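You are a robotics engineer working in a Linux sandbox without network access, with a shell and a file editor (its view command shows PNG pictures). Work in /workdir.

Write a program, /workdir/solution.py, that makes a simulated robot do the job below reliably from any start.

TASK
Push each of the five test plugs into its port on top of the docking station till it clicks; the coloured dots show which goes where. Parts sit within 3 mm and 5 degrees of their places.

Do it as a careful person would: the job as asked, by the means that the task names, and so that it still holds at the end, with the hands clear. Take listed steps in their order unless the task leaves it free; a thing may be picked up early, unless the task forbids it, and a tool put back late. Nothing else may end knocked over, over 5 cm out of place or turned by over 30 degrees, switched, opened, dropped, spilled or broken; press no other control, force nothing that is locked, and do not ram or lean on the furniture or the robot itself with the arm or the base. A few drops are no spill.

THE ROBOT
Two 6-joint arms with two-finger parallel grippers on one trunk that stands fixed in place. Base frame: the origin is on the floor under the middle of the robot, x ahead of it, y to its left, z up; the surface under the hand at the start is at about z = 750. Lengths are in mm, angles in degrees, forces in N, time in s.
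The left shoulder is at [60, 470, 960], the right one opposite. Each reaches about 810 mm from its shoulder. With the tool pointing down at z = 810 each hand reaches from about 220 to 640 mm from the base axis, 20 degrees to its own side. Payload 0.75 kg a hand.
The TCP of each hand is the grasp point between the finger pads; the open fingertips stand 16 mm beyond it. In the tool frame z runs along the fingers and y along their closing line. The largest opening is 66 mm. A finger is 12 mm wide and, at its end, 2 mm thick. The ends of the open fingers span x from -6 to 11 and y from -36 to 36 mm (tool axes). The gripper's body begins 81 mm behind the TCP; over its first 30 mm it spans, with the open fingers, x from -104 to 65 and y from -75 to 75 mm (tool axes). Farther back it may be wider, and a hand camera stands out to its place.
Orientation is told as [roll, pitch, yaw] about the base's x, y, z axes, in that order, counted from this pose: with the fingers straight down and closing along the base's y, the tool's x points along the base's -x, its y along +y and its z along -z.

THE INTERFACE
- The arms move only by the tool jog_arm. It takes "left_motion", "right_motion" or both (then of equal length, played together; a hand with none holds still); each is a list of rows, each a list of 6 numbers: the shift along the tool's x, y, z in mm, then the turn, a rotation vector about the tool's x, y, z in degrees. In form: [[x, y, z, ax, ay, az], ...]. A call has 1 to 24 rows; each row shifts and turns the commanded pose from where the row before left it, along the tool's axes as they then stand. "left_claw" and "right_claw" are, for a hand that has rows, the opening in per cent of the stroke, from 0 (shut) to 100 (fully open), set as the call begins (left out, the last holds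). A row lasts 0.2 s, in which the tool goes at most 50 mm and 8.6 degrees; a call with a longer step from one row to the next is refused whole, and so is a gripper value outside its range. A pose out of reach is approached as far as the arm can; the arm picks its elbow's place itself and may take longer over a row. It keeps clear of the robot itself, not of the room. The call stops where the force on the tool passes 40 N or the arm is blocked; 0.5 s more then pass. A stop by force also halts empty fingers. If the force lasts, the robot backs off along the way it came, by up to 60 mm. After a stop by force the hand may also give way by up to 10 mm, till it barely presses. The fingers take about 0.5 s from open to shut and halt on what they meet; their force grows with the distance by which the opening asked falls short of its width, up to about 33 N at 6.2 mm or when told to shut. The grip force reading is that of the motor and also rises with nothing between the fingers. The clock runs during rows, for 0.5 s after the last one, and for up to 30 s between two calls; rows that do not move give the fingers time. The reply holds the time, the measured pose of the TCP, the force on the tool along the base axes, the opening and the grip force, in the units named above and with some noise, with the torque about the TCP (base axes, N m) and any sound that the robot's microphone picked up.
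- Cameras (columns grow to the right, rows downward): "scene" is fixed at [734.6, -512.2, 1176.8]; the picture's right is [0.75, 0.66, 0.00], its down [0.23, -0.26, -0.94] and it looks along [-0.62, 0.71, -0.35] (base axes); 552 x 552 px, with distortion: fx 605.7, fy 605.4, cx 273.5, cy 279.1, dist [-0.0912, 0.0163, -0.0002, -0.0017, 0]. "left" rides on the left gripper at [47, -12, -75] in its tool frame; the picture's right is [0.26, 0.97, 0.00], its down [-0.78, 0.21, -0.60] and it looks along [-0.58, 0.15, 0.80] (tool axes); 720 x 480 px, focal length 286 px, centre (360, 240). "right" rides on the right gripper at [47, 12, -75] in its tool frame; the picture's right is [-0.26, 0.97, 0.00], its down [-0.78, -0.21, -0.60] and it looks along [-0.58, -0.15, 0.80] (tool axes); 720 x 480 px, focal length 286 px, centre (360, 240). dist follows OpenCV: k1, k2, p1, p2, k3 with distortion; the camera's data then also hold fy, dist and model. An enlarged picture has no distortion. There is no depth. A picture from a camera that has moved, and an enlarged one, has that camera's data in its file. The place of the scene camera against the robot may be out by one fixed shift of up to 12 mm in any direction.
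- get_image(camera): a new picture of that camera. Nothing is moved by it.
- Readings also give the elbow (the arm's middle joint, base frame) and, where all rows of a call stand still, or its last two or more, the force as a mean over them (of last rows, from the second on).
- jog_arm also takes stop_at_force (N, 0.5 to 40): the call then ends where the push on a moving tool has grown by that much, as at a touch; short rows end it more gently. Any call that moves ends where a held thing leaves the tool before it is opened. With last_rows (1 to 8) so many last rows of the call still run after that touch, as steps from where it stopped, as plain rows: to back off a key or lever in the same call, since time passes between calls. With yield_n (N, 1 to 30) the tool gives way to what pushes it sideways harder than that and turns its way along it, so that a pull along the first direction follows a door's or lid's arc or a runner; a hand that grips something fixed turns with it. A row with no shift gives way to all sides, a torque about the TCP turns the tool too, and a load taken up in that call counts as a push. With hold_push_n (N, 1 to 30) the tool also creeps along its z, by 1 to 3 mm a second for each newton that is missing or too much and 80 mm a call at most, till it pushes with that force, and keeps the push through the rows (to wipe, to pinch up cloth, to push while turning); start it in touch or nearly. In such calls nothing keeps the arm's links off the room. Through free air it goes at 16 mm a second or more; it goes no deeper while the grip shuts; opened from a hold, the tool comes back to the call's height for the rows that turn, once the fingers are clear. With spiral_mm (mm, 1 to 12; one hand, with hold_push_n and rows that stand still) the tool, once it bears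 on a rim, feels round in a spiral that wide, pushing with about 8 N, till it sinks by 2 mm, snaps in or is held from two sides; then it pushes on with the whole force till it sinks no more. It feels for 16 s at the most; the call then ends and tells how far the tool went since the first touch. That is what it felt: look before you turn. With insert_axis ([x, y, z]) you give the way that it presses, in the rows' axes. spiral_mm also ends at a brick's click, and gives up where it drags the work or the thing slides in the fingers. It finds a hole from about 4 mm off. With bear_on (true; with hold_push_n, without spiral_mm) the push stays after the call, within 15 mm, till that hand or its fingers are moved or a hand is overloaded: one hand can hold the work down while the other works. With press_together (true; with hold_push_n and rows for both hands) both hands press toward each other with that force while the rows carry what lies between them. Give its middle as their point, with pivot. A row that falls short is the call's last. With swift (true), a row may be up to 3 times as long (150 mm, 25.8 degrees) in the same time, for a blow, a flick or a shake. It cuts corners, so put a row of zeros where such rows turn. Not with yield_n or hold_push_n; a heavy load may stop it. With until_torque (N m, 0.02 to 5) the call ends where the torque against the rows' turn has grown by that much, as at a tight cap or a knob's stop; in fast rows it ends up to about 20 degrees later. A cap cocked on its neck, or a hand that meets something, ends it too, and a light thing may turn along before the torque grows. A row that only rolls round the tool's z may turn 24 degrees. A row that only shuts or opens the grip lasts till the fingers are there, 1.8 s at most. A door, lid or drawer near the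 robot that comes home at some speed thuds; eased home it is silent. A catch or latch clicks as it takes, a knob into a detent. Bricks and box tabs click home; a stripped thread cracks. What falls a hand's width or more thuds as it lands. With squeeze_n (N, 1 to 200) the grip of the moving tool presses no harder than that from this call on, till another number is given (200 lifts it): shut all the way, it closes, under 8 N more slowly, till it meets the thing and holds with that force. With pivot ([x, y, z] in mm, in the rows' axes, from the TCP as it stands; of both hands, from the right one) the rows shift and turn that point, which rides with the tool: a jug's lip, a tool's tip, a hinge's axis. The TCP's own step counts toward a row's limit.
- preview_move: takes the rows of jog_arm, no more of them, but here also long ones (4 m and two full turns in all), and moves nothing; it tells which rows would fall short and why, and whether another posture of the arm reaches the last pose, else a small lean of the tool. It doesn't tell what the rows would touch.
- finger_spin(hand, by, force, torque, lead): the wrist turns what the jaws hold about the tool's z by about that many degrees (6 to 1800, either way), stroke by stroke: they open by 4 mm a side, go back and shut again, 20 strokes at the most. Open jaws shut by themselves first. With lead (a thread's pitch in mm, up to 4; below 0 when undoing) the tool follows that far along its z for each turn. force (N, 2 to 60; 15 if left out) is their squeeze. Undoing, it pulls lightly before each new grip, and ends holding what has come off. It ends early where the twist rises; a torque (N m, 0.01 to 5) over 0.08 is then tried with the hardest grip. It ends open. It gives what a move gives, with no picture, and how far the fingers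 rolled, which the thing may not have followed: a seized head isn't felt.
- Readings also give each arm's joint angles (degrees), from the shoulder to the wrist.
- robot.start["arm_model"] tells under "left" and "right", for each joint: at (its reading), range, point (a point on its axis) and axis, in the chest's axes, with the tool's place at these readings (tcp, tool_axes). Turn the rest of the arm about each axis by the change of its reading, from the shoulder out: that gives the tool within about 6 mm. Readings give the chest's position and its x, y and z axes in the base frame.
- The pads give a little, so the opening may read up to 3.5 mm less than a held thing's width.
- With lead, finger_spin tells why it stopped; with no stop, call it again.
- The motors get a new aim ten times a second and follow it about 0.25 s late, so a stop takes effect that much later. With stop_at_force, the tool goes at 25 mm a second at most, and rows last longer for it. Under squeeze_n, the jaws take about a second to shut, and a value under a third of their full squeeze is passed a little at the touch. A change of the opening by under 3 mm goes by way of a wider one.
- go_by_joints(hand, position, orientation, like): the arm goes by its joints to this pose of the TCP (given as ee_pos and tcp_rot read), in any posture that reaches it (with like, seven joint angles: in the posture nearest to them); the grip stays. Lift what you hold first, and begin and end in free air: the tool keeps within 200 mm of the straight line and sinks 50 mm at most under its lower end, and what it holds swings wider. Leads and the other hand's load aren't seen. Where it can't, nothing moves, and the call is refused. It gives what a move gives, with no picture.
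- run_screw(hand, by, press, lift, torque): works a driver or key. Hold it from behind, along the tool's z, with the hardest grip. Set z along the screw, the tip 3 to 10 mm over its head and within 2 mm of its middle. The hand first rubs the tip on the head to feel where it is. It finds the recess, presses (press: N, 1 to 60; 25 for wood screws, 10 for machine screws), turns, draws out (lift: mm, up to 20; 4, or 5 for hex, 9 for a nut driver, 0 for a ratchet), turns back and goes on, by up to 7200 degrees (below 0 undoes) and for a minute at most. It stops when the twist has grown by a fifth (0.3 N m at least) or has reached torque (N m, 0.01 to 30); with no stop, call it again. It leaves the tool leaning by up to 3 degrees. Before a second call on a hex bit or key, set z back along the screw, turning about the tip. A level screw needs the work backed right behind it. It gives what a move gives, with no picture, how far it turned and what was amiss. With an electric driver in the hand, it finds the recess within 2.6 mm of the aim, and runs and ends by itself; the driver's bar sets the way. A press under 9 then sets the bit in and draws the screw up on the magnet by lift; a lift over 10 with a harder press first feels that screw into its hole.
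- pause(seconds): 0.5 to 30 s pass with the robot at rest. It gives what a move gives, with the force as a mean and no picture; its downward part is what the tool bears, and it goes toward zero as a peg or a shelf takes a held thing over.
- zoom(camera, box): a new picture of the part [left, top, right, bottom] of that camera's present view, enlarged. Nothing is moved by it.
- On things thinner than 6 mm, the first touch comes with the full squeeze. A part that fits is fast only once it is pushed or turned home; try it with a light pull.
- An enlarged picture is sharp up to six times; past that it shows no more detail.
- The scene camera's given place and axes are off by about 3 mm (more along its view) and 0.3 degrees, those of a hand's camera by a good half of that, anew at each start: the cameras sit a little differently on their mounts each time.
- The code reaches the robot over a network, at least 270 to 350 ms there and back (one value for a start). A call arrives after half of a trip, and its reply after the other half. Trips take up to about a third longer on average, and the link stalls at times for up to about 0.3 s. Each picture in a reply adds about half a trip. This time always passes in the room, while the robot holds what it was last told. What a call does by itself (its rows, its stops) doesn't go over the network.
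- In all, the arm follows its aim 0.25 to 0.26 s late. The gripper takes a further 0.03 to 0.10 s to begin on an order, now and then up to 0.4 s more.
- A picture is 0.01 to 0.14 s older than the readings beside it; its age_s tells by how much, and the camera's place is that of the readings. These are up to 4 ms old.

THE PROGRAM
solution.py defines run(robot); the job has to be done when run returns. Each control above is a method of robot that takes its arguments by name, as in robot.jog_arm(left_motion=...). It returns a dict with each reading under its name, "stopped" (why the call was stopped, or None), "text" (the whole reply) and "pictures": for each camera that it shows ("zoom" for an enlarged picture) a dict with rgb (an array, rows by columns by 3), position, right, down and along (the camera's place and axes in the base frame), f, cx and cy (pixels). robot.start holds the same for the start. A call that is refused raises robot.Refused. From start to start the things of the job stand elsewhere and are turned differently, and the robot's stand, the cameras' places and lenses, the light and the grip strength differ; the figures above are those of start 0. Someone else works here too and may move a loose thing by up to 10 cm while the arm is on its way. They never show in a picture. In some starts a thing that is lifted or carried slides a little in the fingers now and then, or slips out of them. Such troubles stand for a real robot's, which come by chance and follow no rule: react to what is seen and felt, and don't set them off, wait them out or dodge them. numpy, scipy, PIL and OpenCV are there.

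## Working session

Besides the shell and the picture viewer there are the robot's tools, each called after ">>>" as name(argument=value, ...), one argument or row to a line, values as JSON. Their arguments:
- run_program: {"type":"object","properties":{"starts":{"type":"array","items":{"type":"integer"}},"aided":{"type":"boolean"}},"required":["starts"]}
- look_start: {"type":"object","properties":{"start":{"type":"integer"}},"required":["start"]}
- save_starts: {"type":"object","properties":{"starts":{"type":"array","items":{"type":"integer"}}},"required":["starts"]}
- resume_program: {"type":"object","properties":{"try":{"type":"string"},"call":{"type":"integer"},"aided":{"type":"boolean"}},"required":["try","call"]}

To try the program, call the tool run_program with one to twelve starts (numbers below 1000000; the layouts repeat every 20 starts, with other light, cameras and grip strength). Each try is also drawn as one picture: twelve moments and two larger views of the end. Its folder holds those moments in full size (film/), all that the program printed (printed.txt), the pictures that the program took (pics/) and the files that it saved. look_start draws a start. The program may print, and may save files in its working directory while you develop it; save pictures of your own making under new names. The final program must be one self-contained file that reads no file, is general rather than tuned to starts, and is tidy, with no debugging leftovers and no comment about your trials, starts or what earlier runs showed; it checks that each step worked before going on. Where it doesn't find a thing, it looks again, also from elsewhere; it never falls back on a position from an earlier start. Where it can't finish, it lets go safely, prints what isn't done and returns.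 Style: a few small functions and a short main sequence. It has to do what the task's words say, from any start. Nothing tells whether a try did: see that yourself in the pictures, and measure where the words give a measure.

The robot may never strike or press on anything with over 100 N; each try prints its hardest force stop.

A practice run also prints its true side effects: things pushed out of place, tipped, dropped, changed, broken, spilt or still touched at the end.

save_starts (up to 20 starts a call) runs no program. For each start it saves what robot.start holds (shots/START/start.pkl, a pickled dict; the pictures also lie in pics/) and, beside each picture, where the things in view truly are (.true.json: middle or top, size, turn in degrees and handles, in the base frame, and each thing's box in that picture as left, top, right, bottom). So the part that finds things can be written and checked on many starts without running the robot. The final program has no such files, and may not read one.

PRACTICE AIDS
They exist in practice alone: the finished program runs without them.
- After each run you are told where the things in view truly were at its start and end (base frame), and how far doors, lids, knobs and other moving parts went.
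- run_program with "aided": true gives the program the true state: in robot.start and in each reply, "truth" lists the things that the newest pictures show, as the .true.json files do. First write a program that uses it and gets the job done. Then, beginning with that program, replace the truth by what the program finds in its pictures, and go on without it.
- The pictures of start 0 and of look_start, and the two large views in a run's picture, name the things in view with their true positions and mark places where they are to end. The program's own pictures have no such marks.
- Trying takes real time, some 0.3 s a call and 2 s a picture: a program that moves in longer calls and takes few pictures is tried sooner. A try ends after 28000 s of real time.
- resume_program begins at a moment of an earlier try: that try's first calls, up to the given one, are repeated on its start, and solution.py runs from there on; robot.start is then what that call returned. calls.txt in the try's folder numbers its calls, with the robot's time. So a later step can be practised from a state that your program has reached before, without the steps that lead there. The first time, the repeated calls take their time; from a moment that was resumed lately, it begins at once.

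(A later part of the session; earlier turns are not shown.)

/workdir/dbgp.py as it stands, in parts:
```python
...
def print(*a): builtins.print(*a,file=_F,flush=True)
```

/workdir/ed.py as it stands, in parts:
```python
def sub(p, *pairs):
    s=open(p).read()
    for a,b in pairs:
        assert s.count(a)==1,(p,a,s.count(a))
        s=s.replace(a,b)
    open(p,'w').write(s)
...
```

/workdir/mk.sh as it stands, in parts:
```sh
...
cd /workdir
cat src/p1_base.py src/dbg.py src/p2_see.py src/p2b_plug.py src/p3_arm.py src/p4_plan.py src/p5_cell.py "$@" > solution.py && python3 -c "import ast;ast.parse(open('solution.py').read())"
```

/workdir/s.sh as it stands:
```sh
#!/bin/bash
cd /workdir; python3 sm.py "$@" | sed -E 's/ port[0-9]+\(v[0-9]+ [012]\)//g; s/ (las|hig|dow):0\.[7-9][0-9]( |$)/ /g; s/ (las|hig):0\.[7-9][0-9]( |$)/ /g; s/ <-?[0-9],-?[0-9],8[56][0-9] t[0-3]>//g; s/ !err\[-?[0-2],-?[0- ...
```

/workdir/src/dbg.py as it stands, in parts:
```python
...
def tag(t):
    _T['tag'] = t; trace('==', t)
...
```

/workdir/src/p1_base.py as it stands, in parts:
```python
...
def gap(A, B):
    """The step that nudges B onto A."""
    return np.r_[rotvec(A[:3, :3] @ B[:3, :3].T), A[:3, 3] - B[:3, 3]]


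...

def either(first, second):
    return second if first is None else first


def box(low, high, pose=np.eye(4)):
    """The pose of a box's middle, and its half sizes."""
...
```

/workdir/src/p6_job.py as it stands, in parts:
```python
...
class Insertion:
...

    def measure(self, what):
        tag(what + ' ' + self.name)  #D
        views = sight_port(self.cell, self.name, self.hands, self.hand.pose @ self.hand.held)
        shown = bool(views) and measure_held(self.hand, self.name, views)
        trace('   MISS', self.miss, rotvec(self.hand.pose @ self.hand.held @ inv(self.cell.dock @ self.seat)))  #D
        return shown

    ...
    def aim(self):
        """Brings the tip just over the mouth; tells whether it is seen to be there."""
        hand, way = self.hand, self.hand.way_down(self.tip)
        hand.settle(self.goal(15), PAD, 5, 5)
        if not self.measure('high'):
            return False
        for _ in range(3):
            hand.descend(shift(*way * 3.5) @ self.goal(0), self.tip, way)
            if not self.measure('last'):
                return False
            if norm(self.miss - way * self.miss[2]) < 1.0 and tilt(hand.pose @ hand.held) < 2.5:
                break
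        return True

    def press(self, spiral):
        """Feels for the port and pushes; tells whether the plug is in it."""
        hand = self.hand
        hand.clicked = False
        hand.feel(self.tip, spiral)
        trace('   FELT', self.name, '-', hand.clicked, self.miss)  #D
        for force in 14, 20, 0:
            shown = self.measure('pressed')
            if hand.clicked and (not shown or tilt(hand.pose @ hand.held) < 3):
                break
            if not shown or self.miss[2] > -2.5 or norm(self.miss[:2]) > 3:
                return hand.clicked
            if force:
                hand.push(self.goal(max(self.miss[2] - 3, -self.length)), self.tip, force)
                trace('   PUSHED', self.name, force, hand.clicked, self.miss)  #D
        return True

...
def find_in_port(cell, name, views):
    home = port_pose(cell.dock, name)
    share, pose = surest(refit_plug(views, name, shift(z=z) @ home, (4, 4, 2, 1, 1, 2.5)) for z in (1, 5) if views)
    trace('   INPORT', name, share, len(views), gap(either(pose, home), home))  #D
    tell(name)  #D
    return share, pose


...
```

```bash
cd /workdir; ./s.sh $(ls runs | grep ^021); grep -B3 -A3 "passed its limit" runs/021_start1047/dbg.txt | cut -c1-200
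```

```text
##### 021_start1047 All five plugs clicked home.
fing84 fing84 far white(v14 0.40) far white(v15 0.40) far white(v16 0.46) far white(v17 0.50) far white(v18 0.24) far white(v20 0.10) far white(v21 0.29) far white(v22 0.35) far white(v23 0.26) far white(v25 0.17) far white(v26 0.22) far white(v27 0.12) far white(v28 0.15) far white(v29 0.22) far white(v31 0.17) cost 6.42 6 
117.8 GREEN l c5 lean45 z836 str548: near(v33 1.15) d3°2mm bet:0.53(v34 0°0mm) hel:0.55(v35 1°1mm) **FAILED drop test at [388.07  65.96 874.04]** **FAILED The green plug the held thing left the tool** 
182.5 GREEN l c6 lean50 z836 str538: near(v38 1.14) d4°2mm bet:0.46(v39 0°0mm) hel:0.60(v40 0°2mm) **FAILED drop test at [385.79  64.29 871.71]** **FAILED The green plug the held thing left the tool** 
220.3 GREEN l c14 lean-70 z758 str356: near(v43 1.43) d1°3mm off[0,0,-3] hel:0.42(v45 1°6mm) dow:0.57(v46 1°6mm) 
279.0 GREEN l c5 lean50 z836 str536: near(v47 1.52) d0°2mm IN 
365.1 BLUE l c5 lean45 z836 str582: near(v57 1.16) d1°2mm hel:0.56(v59 1°1mm) hig:0.68 las:0.66 las:0.68 FELT -T [0,-3,-5] pre:0.68 <0,0,847 t4> PUSH14 T [-2,0,-5] pre:0.61(v72 1°2mm) <-1,0,847 t3> !err[1,-1,12] 
492.4 YELLOW l c0 lean30 z836 str550: near(v73 1.24) d0°2mm IN 
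596.7 WHITE r c9 lean90 z756 str534: near(v87 1.21) d0°3mm dow:0.66 
671.0 WHITE r c4 lean50 z836 str382: !err[4,-1,7] near(v91 1.15) d5°2mm off[-2,-3,0] hig:0.86(v96 5°2mm) IN 
780.6 RED l c0 lean20 z836 str545: near(v103 1.02) d4°0mm IN 
895.1 INSPECT b:0.79/2(v115 t3 z2) <0,0,847 t3> ok ok ok ok END 927.7
##### 021_start1048 All five plugs clicked home.
fing84 fing78 cost 8.73 6 
94.0 BLUE l c7 lean50 z836 str578: near(v18 1.07) d5°4mm hel:0.58(v20 0°1mm) IN !err[0,-1,10] 
206.5 WHITE r c14 lean-90 z756 str385: near(v30 1.22) d0°3mm 
278.8 WHITE r c4 lean50 z836 str387: near(v34 1.15) d4°3mm off[-1,-2,2] IN 
373.5 GREEN r c5 lean45 z836 str434: near(v45 1.34) d1°4mm hel:0.74(v47 0°5mm) **FAILED drop test at [348.04 177.23 905.62]** **FAILED The green plug the held thing left the tool** 
421.7 GREEN r c5 lean45 z836 str434: near(v50 1.34) d1°4mm **FAILED drop test at [348.4  174.57 794.07]** **FAILED The green plug the held thing left the tool** 
458.5 GREEN r c2 lean45 z836 str434: hig:0.93(v54 1°7mm) FELT -T [-1,0,-11] pre:0.75 <-1,-1,845 t4> PUSH14 T [-2,0,-13] pre:0.79 <-1,0,845 t1> 
544.9 YELLOW l c2 lean30 z836 str559: near(v65 1.10) d1°3mm bet:0.72(v66 6°2mm) IN 
653.8 RED l c0 lean20 z836 str555: near(v79 1.21) d0°2mm FELT -T [-1,-2,-10] pre:0.87(v92 5°3mm) <-1,-1,849 t5> PUSH14 T [-1,1,-9] pre1:0.83 <-1,0,849 t0> 
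804.2 INSPECT ok ok ok ok ok END 833.6
##### 021_start3052 All five plugs clicked home.
!err[0,0,-7] fing84 fing83 far white(v14 0.65) far white(v15 0.24) far white(v16 0.38) far white(v17 0.38) far white(v18 0.35) !err[2,-3,-6] cost 4.44 6 
104.4 GREEN l c6 lean20 z763 str462: near(v22 1.17) d1°4mm bet:0.64(v23 8°1mm) hel:0.62(v24 1°3mm) dow:0.64(v25 1°1mm) 
167.3 GREEN r c1 lean38 z836 str386: near(v26 1.20) d0°1mm hel:0.61(v28 1°1mm) **FAILED drop test at [324.09 110.23 902.85]** ~thud@208.0 **FAILED The green plug the held thing left the tool** 
226.8 GREEN l c14 lean90 z757 str488: near(v31 1.41) d0°4mm hel:0.49(v33 0°1mm) dow:0.50(v34 0°0mm) 
287.9 GREEN r c5 lean50 z836 str335: near(v35 1.65) d0°3mm IN 
443.7 YELLOW l c8 lean90 z760 str480: near(v49 1.45) d0°2mm dow:0.76(v52 2°4mm) 
510.6 YELLOW r c5 lean50 z836 str389: near(v53 1.53) d1°4mm las:0.98(v64 2°4mm) FELT -T [1,1,-8] pre:0.91 <0,-1,846 t4> PUSH14 T [0,1,-8] pre:0.87 <0,-1,846 t2> 
647.5 BLUE r c1 lean30 z836 str382: near(v69 1.18) d1°3mm IN 
757.5 RED l c4 lean38 z836 str569: near(v83 1.01) d2°4mm bet:0.71(v84 5°3mm) hel:0.59(v85 1°1mm) IN 
865.4 WHITE r c8 lean-90 z756 str523: near(v95 0.90) d0°2mm 
937.1 WHITE r c4 lean50 z836 str279: near(v99 1.13) d5°4mm hig:0.83(v104 7°2mm) FELT -T [1,0,-15] pre:0.75 <-1,0,843 t3> 
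1057.5 INSPECT b:0.85/2(v111 t1 z2) <0,0,848 t0> ok ok ok ok END 1086.7
##### 021_start7000 All five plugs clicked home.
fing84 fing84 cost 5.82 6 
94.4 GREEN l c2 lean45 z836 str558: near(v18 1.18) d4°3mm **FAILED drop test at [485.24  96.55 816.08]** **FAILED The green plug the held thing left the tool** 
152.6 GREEN l c7 lean45 z836 str558: near(v22 1.18) d4°4mm hel:0.50(v24 0°1mm) FELT -T [0,-2,-12] pre:0.76 <0,1,845 t4> 
266.4 YELLOW r c1 lean10 z836 str470: near(v36 1.06) d1°4mm IN 
373.4 BLUE r c1 lean30 z836 str366: near(v50 1.21) d1°2mm FELT -T [-2,0,-7] pre:0.78 <0,0,847 t3> 
499.3 RED l c1 lean30 z836 str565: near(v64 1.29) d1°3mm **FAILED drop test at [420.93  33.9  820.24]** **FAILED The red plug the held thing left the tool** 
530.9 RED l c1 lean30 z836 str565: hig:0.85(v68 2°18mm) **FAILED The red plug it has slid in the fingers** 
562.0 RED l c0 lean32 z836 str565: FELT -T [2,-2,-10] pre:0.92(v77 4°2mm) <0,0,849 t1> 
629.9 WHITE l c9 lean-90 z756 str412: near(v78 1.21) d0°4mm 
696.3 WHITE r c5 lean55 z836 str276: near(v82 1.16) d1°4mm IN 
820.3 INSPECT ok ok ok ok ok END 853.9
##### 021_start7005 All five plugs clicked home.
fing83 fing75 cost 15.52 6 
88.3 GREEN l c0 lean30 z836 str557: near(v18 1.32) d2°4mm hel:0.58(v20 0°2mm) IN 
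192.5 RED l c0 lean20 z836 str481: near(v28 1.20) d1°3mm **FAILED drop test at [412.61 141.87 816.89]** **FAILED The red plug the held thing left the tool** 
217.1 RED l c0 lean20 z836 str482: hig:0.96(v32 2°16mm) **FAILED The red plug it has slid in the fingers** 
244.0 RED l c1 lean20 z836 str491: IN 
323.8 WHITE l c5 lean55 z836 str538: near(v42 1.14) d0°8mm off[-2,4,1] port1(v45 12) IN 
454.7 BLUE l c1 lean30 z836 str555: near(v55 1.20) d2°3mm **FAILED drop test at [328.42 144.17 820.1 ]** **FAILED The blue plug the held thing left the tool** 
487.5 BLUE l c5 lean30 z836 str555: near(v59 0.66) **FAILED The blue plug it did not show where it had been** 
521.4 BLUE l c6 lean50 z836 str578: near(v62 0.81) d1°46mm **FAILED The blue plug it lies otherwise than it seemed** 
536.7 BLUE l c8 lean30 z836 str555: near(v63 -0.19) **FAILED The blue plug it did not show where it had been** 
567.1 BLUE l c15 lean-100 z757 str542: near(v66 1.50) d0°3mm off[0,1,3] dow:0.68 
625.9 BLUE r c6 lean50 z836 str379: near(v70 1.44) d0°5mm !err[3,2,7] hel:0.50(v72 0°2mm) hig:0.82(v75 2°4mm) IN 
730.5 YELLOW l c0 lean20 z836 str516: near(v80 1.04) d1°2mm bet:0.54(v81 4°1mm) IN 
840.6 INSPECT ok ok ok ok ok END 873.2
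##### 021_start7011 All five plugs clicked home.
fing84 fing84 cost 3.29 6 
94.6 GREEN l c4 lean45 z836 str577: near(v19 1.21) d3°3mm **FAILED drop test at [436.48 184.64 801.12]** **FAILED The green plug the held thing left the tool** 
142.4 GREEN l c4 lean45 z836 str577: **FAILED drop test at [437.85 184.26 898.42]** **FAILED The green plug the held thing left the tool** 
161.1 GREEN l c6 lean45 z836 str577: near(v23 1.21) d2°4mm hel:0.44(v25 0°1mm) IN 
234.5 YELLOW l c3 lean38 z836 str562: near(v33 1.26) d0°2mm IN 
311.3 BLUE l c12 lean-45 z757 str556: near(v43 1.18) d1°4mm dow:0.54(v46 1°4mm) 
365.1 BLUE r c4 lean50 z836 str432: near(v47 1.56) d1°4mm off[0,2,2] port121(v52 4) IN 
468.6 RED l c1 lean30 z836 str549: near(v57 1.23) d4°2mm bet:0.68(v58 4°1mm) IN 
554.0 WHITE l c14 lean-45 z756 str552: !err[0,-5,5] near(v67 -0.16) **FAILED The white plug it did not show where it had been** 
585.3 WHITE l c18 lean-45 z756 str552: near(v70 1.26) d0°3mm off[2,3,-1] 
646.3 WHITE r c4 lean50 z836 str410: near(v74 1.20) d0°2mm IN 
771.2 INSPECT b:0.80/2(v88 t1 z2) <0,0,848 t0> ok ok ok ok END 801.7
 250.0       follow left xyz [-0.29 -0.44  2.66] stretch 483.32
 250.0    miss [ 0.26  0.38 -2.64] [ 0.12  0.02 -0.15]
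 250.0    grasp off [-0.25  0.42 -2.64] headroom 5.25
 251.0       jog l 3 {'left_claw': 28.78787878787879} [379.74  82.4  771.58] F [ 3.3 -2.   0.9] w 34.9 stopped in row 1 (left hand): the force on the tool passed its limit at 40 N (the readings are fr
 252.9       jog l 4 {'left_claw': 0.0} [377.24  81.48 771.25] F [ 1.3 -2.   0.4] w 13.2  stops so far: 1, the hardest at 40 N
 255.1       jog l 7  [376.16  79.63 805.99] F [ 0.2  0.5 -6.9] w 13.1  stops so far: 1, the hardest at 40 N
 255.1       follow left xyz [-1.11 -2.    4.77] stretch 485.42
```

```bash
cd /workdir; grep -E "calibrated|^ *[0-9.]+ dock|fingers " runs/021_start7005/dbg.txt | cut -c1-240; grep -A22 "== near white" runs/021_start7005/dbg.txt | grep -v -E "jog|follow" | cut -c1-200; grep -A12 "== over white" runs/021_start7005/dbg.txt | grep -v -E "follow" | cut -c1-200; for r in $(ls runs | grep -E "^0(19|2)"); do grep calibrated runs/$r/dbg.txt | tail -1 | grep -o "cost.*" | cut -d' ' -f2; done | tr '\n' ' '
```

```text
   2.2 fingers left 83 [-0.09 -0.03  0.08  2.16  1.84  0.19]
  10.0 fingers right 75 [-0.01  0.08  0.02 -2.5  -0.79  4.25]
  17.9 dock right [-3.98 -4.83  0.65 -5.97  6.88 -6.58]
  17.9 calibrated [array([0., 0., 0., 0., 0., 0., 0., 0., 0.]), array([ 0.01, -0.24, -0.39,  5.76,  0.03,  0.04,  0.  ,  0.  , -0.  ])] [350.16 -27.41 835.98] [ 0.    0.   -0.14] cost 1.8 1
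  24.0 dock right [ 0.82 -0.6   0.39 -2.   -1.39  1.07]
  24.0 calibrated [array([0., 0., 0., 0., 0., 0., 0., 0., 0.]), array([-0.02,  0.31, -1.3 ,  6.22,  1.14, -0.77, -0.08,  0.  ,  0.01])] [347.31 -27.92 835.98] [0.   0.   0.74] cost 3.42 2
  30.9 dock right [ 0.01 -0.22 -0.1   1.18  1.13  0.98]
  30.9 calibrated [array([0., 0., 0., 0., 0., 0., 0., 0., 0.]), array([-0.03,  0.01, -0.78,  6.27,  0.97, -0.9 , -0.28, -0.24,  0.02])] [346.71 -29.21 835.97] [0.   0.   0.81] cost 5.13 3
  44.0 dock left [ 0.79  3.83  1.69 11.46 -3.49 -2.61]
  44.0 calibrated [array([ 1.02, -0.1 ,  0.02, -2.71, -2.66, -3.33,  0.02,  0.01,  0.01]), array([-2.75, -0.02, -0.75,  6.26,  0.97, -0.95, -0.29, -0.24,  0.02])] [367.26 -43.48 836.04] [ 0.    0.   -1.85] cost 8.29 4
  50.5 dock left [ 0.42 -1.02  0.5   2.6   1.85 -0.27]
  50.5 calibrated [array([ 1.55, -0.22,  0.14, -2.93, -2.51, -1.61, -0.18,  0.07,  0.06]), array([-2.54, -0.3 , -0.32,  6.32,  0.88, -1.93, -0.39, -0.18,  0.02])] [364.64 -43.64 836.07] [ 0.    0.   -0.67] cost 14.18 5
  57.4 dock left [ 0.14 -0.12  0.08 -0.91 -1.2   0.14]
  57.4 calibrated [array([ 1.51, -0.26,  0.23, -2.89, -2.55, -1.57, -0.39, -0.01,  0.07]), array([-2.55, -0.34, -0.27,  6.33,  0.87, -2.03, -0.4 , -0.17,  0.02])] [364.59 -43.85 836.09] [ 0.    0.   -0.57] cost 15.52 6
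 338.4 == near white
 338.4    [view 42 left f=781]
 338.4    find white 1.14 [386.54 261.9  759.7 ] [0.25 0.97 0.  ] [1.14 1.14 1.14 1.14 1.12]
 338.4    TRUTH [([381.0, 271.0, 755.0], 166.0, 90)] dock [[360.0, -45.0, 797.0]]
 338.4    change [ 0.09 -0.02 -0.2   1.17 -1.78  7.42]
 341.8    miss [-0.72  0.03  1.13] [-0.03  0.07 -0.05]
 343.2 == between white
 343.2    [view 43 left f=742]
 343.2    refit white 0.81 1 [ 0.06 -0.03 -0.03  0.23  0.04 -0.04]
 345.0    miss [ 1.19 -0.22  0.84] [-0.   -0.17  0.05]
 347.7    pushed 2 [ 0.13  0.34 -0.42 -3.07  1.39 -0.71]
 349.2    grasp off [-1.78  3.99  1.1 ] headroom -1.16
 367.2 == over white
 367.2    [view 45 left f=428]
 367.2    port 1 [0, 11, 0, 0, 0, 0, 0] [ 0.1  -0.   -0.36  8.91  7.62  0.92]
 368.9       jog l 1  [ 358.04 -128.17  921.84] F [ 1.5  0.  -6.2] w 9.7  
 374.6       jog l 24  [ 372.26  370.3  1013.89] F [ 8.9 -3.8 -0.2] w 9.7  
 376.8       jog l 7  [ 329.85  402.04 1015.9 ] F [ 9.4 -2.9  1.1] w 9.7  
 381.5       jog r 19  [ 400.34 -121.65 1008.72] F [ -8.7 -11.7  -4.4] w 65.8  
 381.5    [view 46 right f=285]
 387.0       jog r 19  [ 328.06 -398.44 1014.56] F [8.1 4.6 2.8] w 65.8  
3.28 7.85 8.71 5.36 4.38 9.5 3.37 6.7 18.82 5.58 2.02 3.33 4.03 4.93 3.98 5.11 1.37 6.42 8.73 4.44 5.82 15.52 3.29 
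```

```bash
cd /workdir; python3 - <<'E'
from ed import sub
sub('src/p6_job.py',("""    def measure(self, what):
        tag(what + ' ' + self.name)  #D
""","""    def measure(self):
        \"\"\"Updates the places of the port and of the plug in the fingers; tells whether the pictures show both.\"\"\"
"""),
("        if not self.measure('high'):","        tag('high ' + self.name)  #D\n        if not self.measure():"),
("            if not self.measure('last'):","            tag('last ' + self.name)  #D\n            if not self.measure():"),
("            shown = self.measure('pressed')","            tag('pressed ' + self.name)  #D\n            shown = self.measure()"),
("gap(either(pose, home), home))  #D","gap(home if pose is None else pose, home))  #D"))
sub('src/p1_base.py',("""def either(first, second):
    return second if first is None else first


""",""))
E
cat > mkclean.sh <<'E'
#!/bin/bash
cd /workdir
cat src/p1_base.py src/p2_see.py src/p2b_plug.py src/p3_arm.py src/p4_plan.py src/p5_cell.py src/p6_job.py | grep -v '#D$' | python3 -c "
import sys,re
s=sys.stdin.read(); s=re.sub(r'\n{4,}','\n\n\n',s); open('${1:-solution.py}','w').write(s)"
python3 -c "import ast;ast.parse(open('${1:-solution.py}').read())"
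E
chmod +x mkclean.sh; ./mkclean.sh /tmp/clean.py; wc /tmp/clean.py; grep -n -E "trace|tag\(|tell\(|_T\b|keep\(|either|#D" /tmp/clean.py; awk 'length>125' /tmp/clean.py | wc -l; awk 'length>120' /tmp/clean.py | wc -l; python3 -m pyflakes /tmp/clean.py 2>&1 | head; python3 - <<'E'
import ast,re,collections
s=open('/tmp/clean.py').read(); t=ast.parse(s)
names=[n.name for n in ast.walk(t) if isinstance(n,(ast.FunctionDef,ast.ClassDef))]
names+=[x.id for n in t.body if isinstance(n,ast.Assign) for tt in n.targets for x in ast.walk(tt) if isinstance(x,ast.Name)]
print([n for n in names if len(re.findall(r'\b'+n+r'\b',s))<2], len(names))
print(sorted([(n.end_lineno-n.lineno+1,n.name) for n in ast.walk(t) if isinstance(n,ast.FunctionDef)])[::-1][:12])
E
```

```text
 1668 10310 79349 /tmp/clean.py
15
29
python3.13: No module named pyflakes
[] 230
[(24, 'take'), (22, 'watch'), (22, 'press_down'), (21, 'fit_pose'), (21, 'find_plug'), (19, 'scan'), (19, 'next_move'), (18, 'plug_in'), (18, 'markings'), (17, 'learn_dock'), (17, 'inspect'), (17, 'calibrate')]
```

```bash
cd /workdir; awk 'length>120 {print FILENAME": "FNR": "$0}' src/p[1-6]*.py | grep -v '#D$' | cut -c1-200
```

```text
src/p2_see.py: 234:     fits = [fit_dock(view, shift(*step) @ dock, spread, (2.5, 1.5, 1, 0.5, 0.4), dock) for step in [(0, 0, 0), *4.5 * circle(6)]]
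src/p2b_plug.py: 75:     return Edges(points, normals, np.where(height > (0.3 if colour is None else 0.1), place / scale, NOWHERE), scale, np.ones(len(uv)))
src/p2b_plug.py: 108:     outer, inner = (contrast_edges(view, at, normals, reach, colour) for at in (points, points - inset[:, None] * normals))
src/p2b_plug.py: 119:         along, behind = apply(inv(pose), pin.points)[:, 2], blocked(view.eye, pin.points, [ConvexHull(apply(pose, body_core(name)))])
src/p2b_plug.py: 131:         rests = [spin(z=yaw) @ flat for yaw in range(0, 180, 10)] + [standing if floor > TABLE_Z else shift(z=length) @ spin(x=180)]
src/p2b_plug.py: 163:         found.append((score, shift(*view.at_height(centre + (np.array(at) + half - far) / k, middle[2]) - middle) @ rest))
src/p2b_plug.py: 183:         apply(pose, np.c_[a * tip_w, a * tip_t, -(0.3 + 0.7 * b) * tip]), around[np.argsort(around @ pose[:3, 2])[:len(around) // 2]]))
src/p2b_plug.py: 197:     return (abs(off - np.median(np.r_[off[abs(off) < 2], 0]) * edges.swell) < 1.5).sum() / max(len(off), visible * whole), pose
src/p2b_plug.py: 217:         if score > 0.3 and len(guesses) < 4 and all(norm(gap(pose, other) * [1, 1, 1, 0, 0, 2]) > 20 for other in guesses):
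src/p2b_plug.py: 235:         guesses += [shift(*body_middle(name, pose) - body_middle(name, known)) @ known for pose in guesses[:1]] + [known]
src/p2b_plug.py: 255:     """The points of a level grid, 2 mm apart, where something with the plug's colour and size shows; likeliest first."""
src/p3_arm.py: 207:         self.aim = self.q + sag + np.where(sliding, pull * friction, np.clip(self.aim - sag - self.q, -friction, friction))
src/p3_arm.py: 233:         self.follow([self.joints_for(self.raised(pose, TRAVEL_Z - 10) if pose[2, 3] < TRAVEL_Z - 10 else pose) for pose in poses])
src/p3_arm.py: 274:         """The slope, for each mm of height, along which to come down so that this point slips little as the arm gives."""
src/p3_arm.py: 309:         seen = [weight @ gap(hand.camera(q, errors[hand]) @ in_camera, place) for hand, q, in_camera, weight in sightings]
src/p4_plan.py: 26:     return [box([-w / 2, -t / 2, 0], [w / 2, t / 2, length], pose), box([-tip_w / 2, -tip_t / 2, -tip], [tip_w / 2, tip_t / 2, 0], pose)]
src/p4_plan.py: 53:     if fingers < 0.5 or body < 4 or (stretch > 585 and min(room(hand.raised(tool, tool[2, 3] + 70), opening, boxes)) < 3):
src/p4_plan.py: 90:         grasp = shift(z=KINDS[name].body[2] - hold) @ spin(z=side + about) @ spin(x=across) @ spin(y=-lean) @ frame(DOWN) @ shift(*-PAD)
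src/p4_plan.py: 123:             plan = easiest(Plan(strain(hand, pose @ grasp @ shift(y=off), width + spare, self.boxes) + (20 - spare + 2 * abs(off)) / 4,
src/p4_plan.py: 126:                 yield plan._replace(cost=plan.cost + 4 * sum(norm(gap(pose @ grasp, tool)[:3]) < 25 for tool in self.failed))
src/p4_plan.py: 134:             targets = [port_pose(self.dock, self.name) @ spin(z=a) for a in range(0, 360, 15 if self.name == "white" else 180)]
src/p4_plan.py: 135:             self.ports[key] = easiest(Plan(extra + strain(plan.hand, T @ plan.grasp, opening, self.boxes), target=T) for T in targets)
src/p4_plan.py: 162:         tricky = self.takes(pose, grasps(self.name, pose, ALL_LEANS, skews, (10, 20)), ((20, 0), (9, 0), (20, 8), (20, -8)))
src/p5_cell.py: 133:         for hand, (y, swivel, lean) in itertools.product((self.right, self.left), [(0, 50, 0), (30, 0, 30), (-20, 80, 20)]):
src/p5_cell.py: 151:         slotted = [n for n in RACK_SLOTS if n in self.plugs and not lying(self.plugs[n]) and self.plugs[n][2, 3] < TABLE_Z + 40]
src/p5_cell.py: 170:         floors = [(TABLE_Z, (-170, 230, 2), (-170, 500, 2))] + [(self.dock[2, 3], (-40, 40, 2), (-150, 150, 2))] * on_dock
src/p5_cell.py: 213:         return min(orders, key=lambda order: sum(difficulty(name, frozenset(order[:i])) for i, name in enumerate(order)))
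src/p6_job.py: 230:     choices = [(hand, viewpoint(hand, top, 0, swivel, 12) @ shift(*-fingertip)) for hand in cell.hands for swivel in (0, 20, -20)]
src/p6_job.py: 305:                 back = held._replace(cost=1000, target=shift(z=underside(name, cell.plugs[name]) - underside(name, back)) @ back)
```

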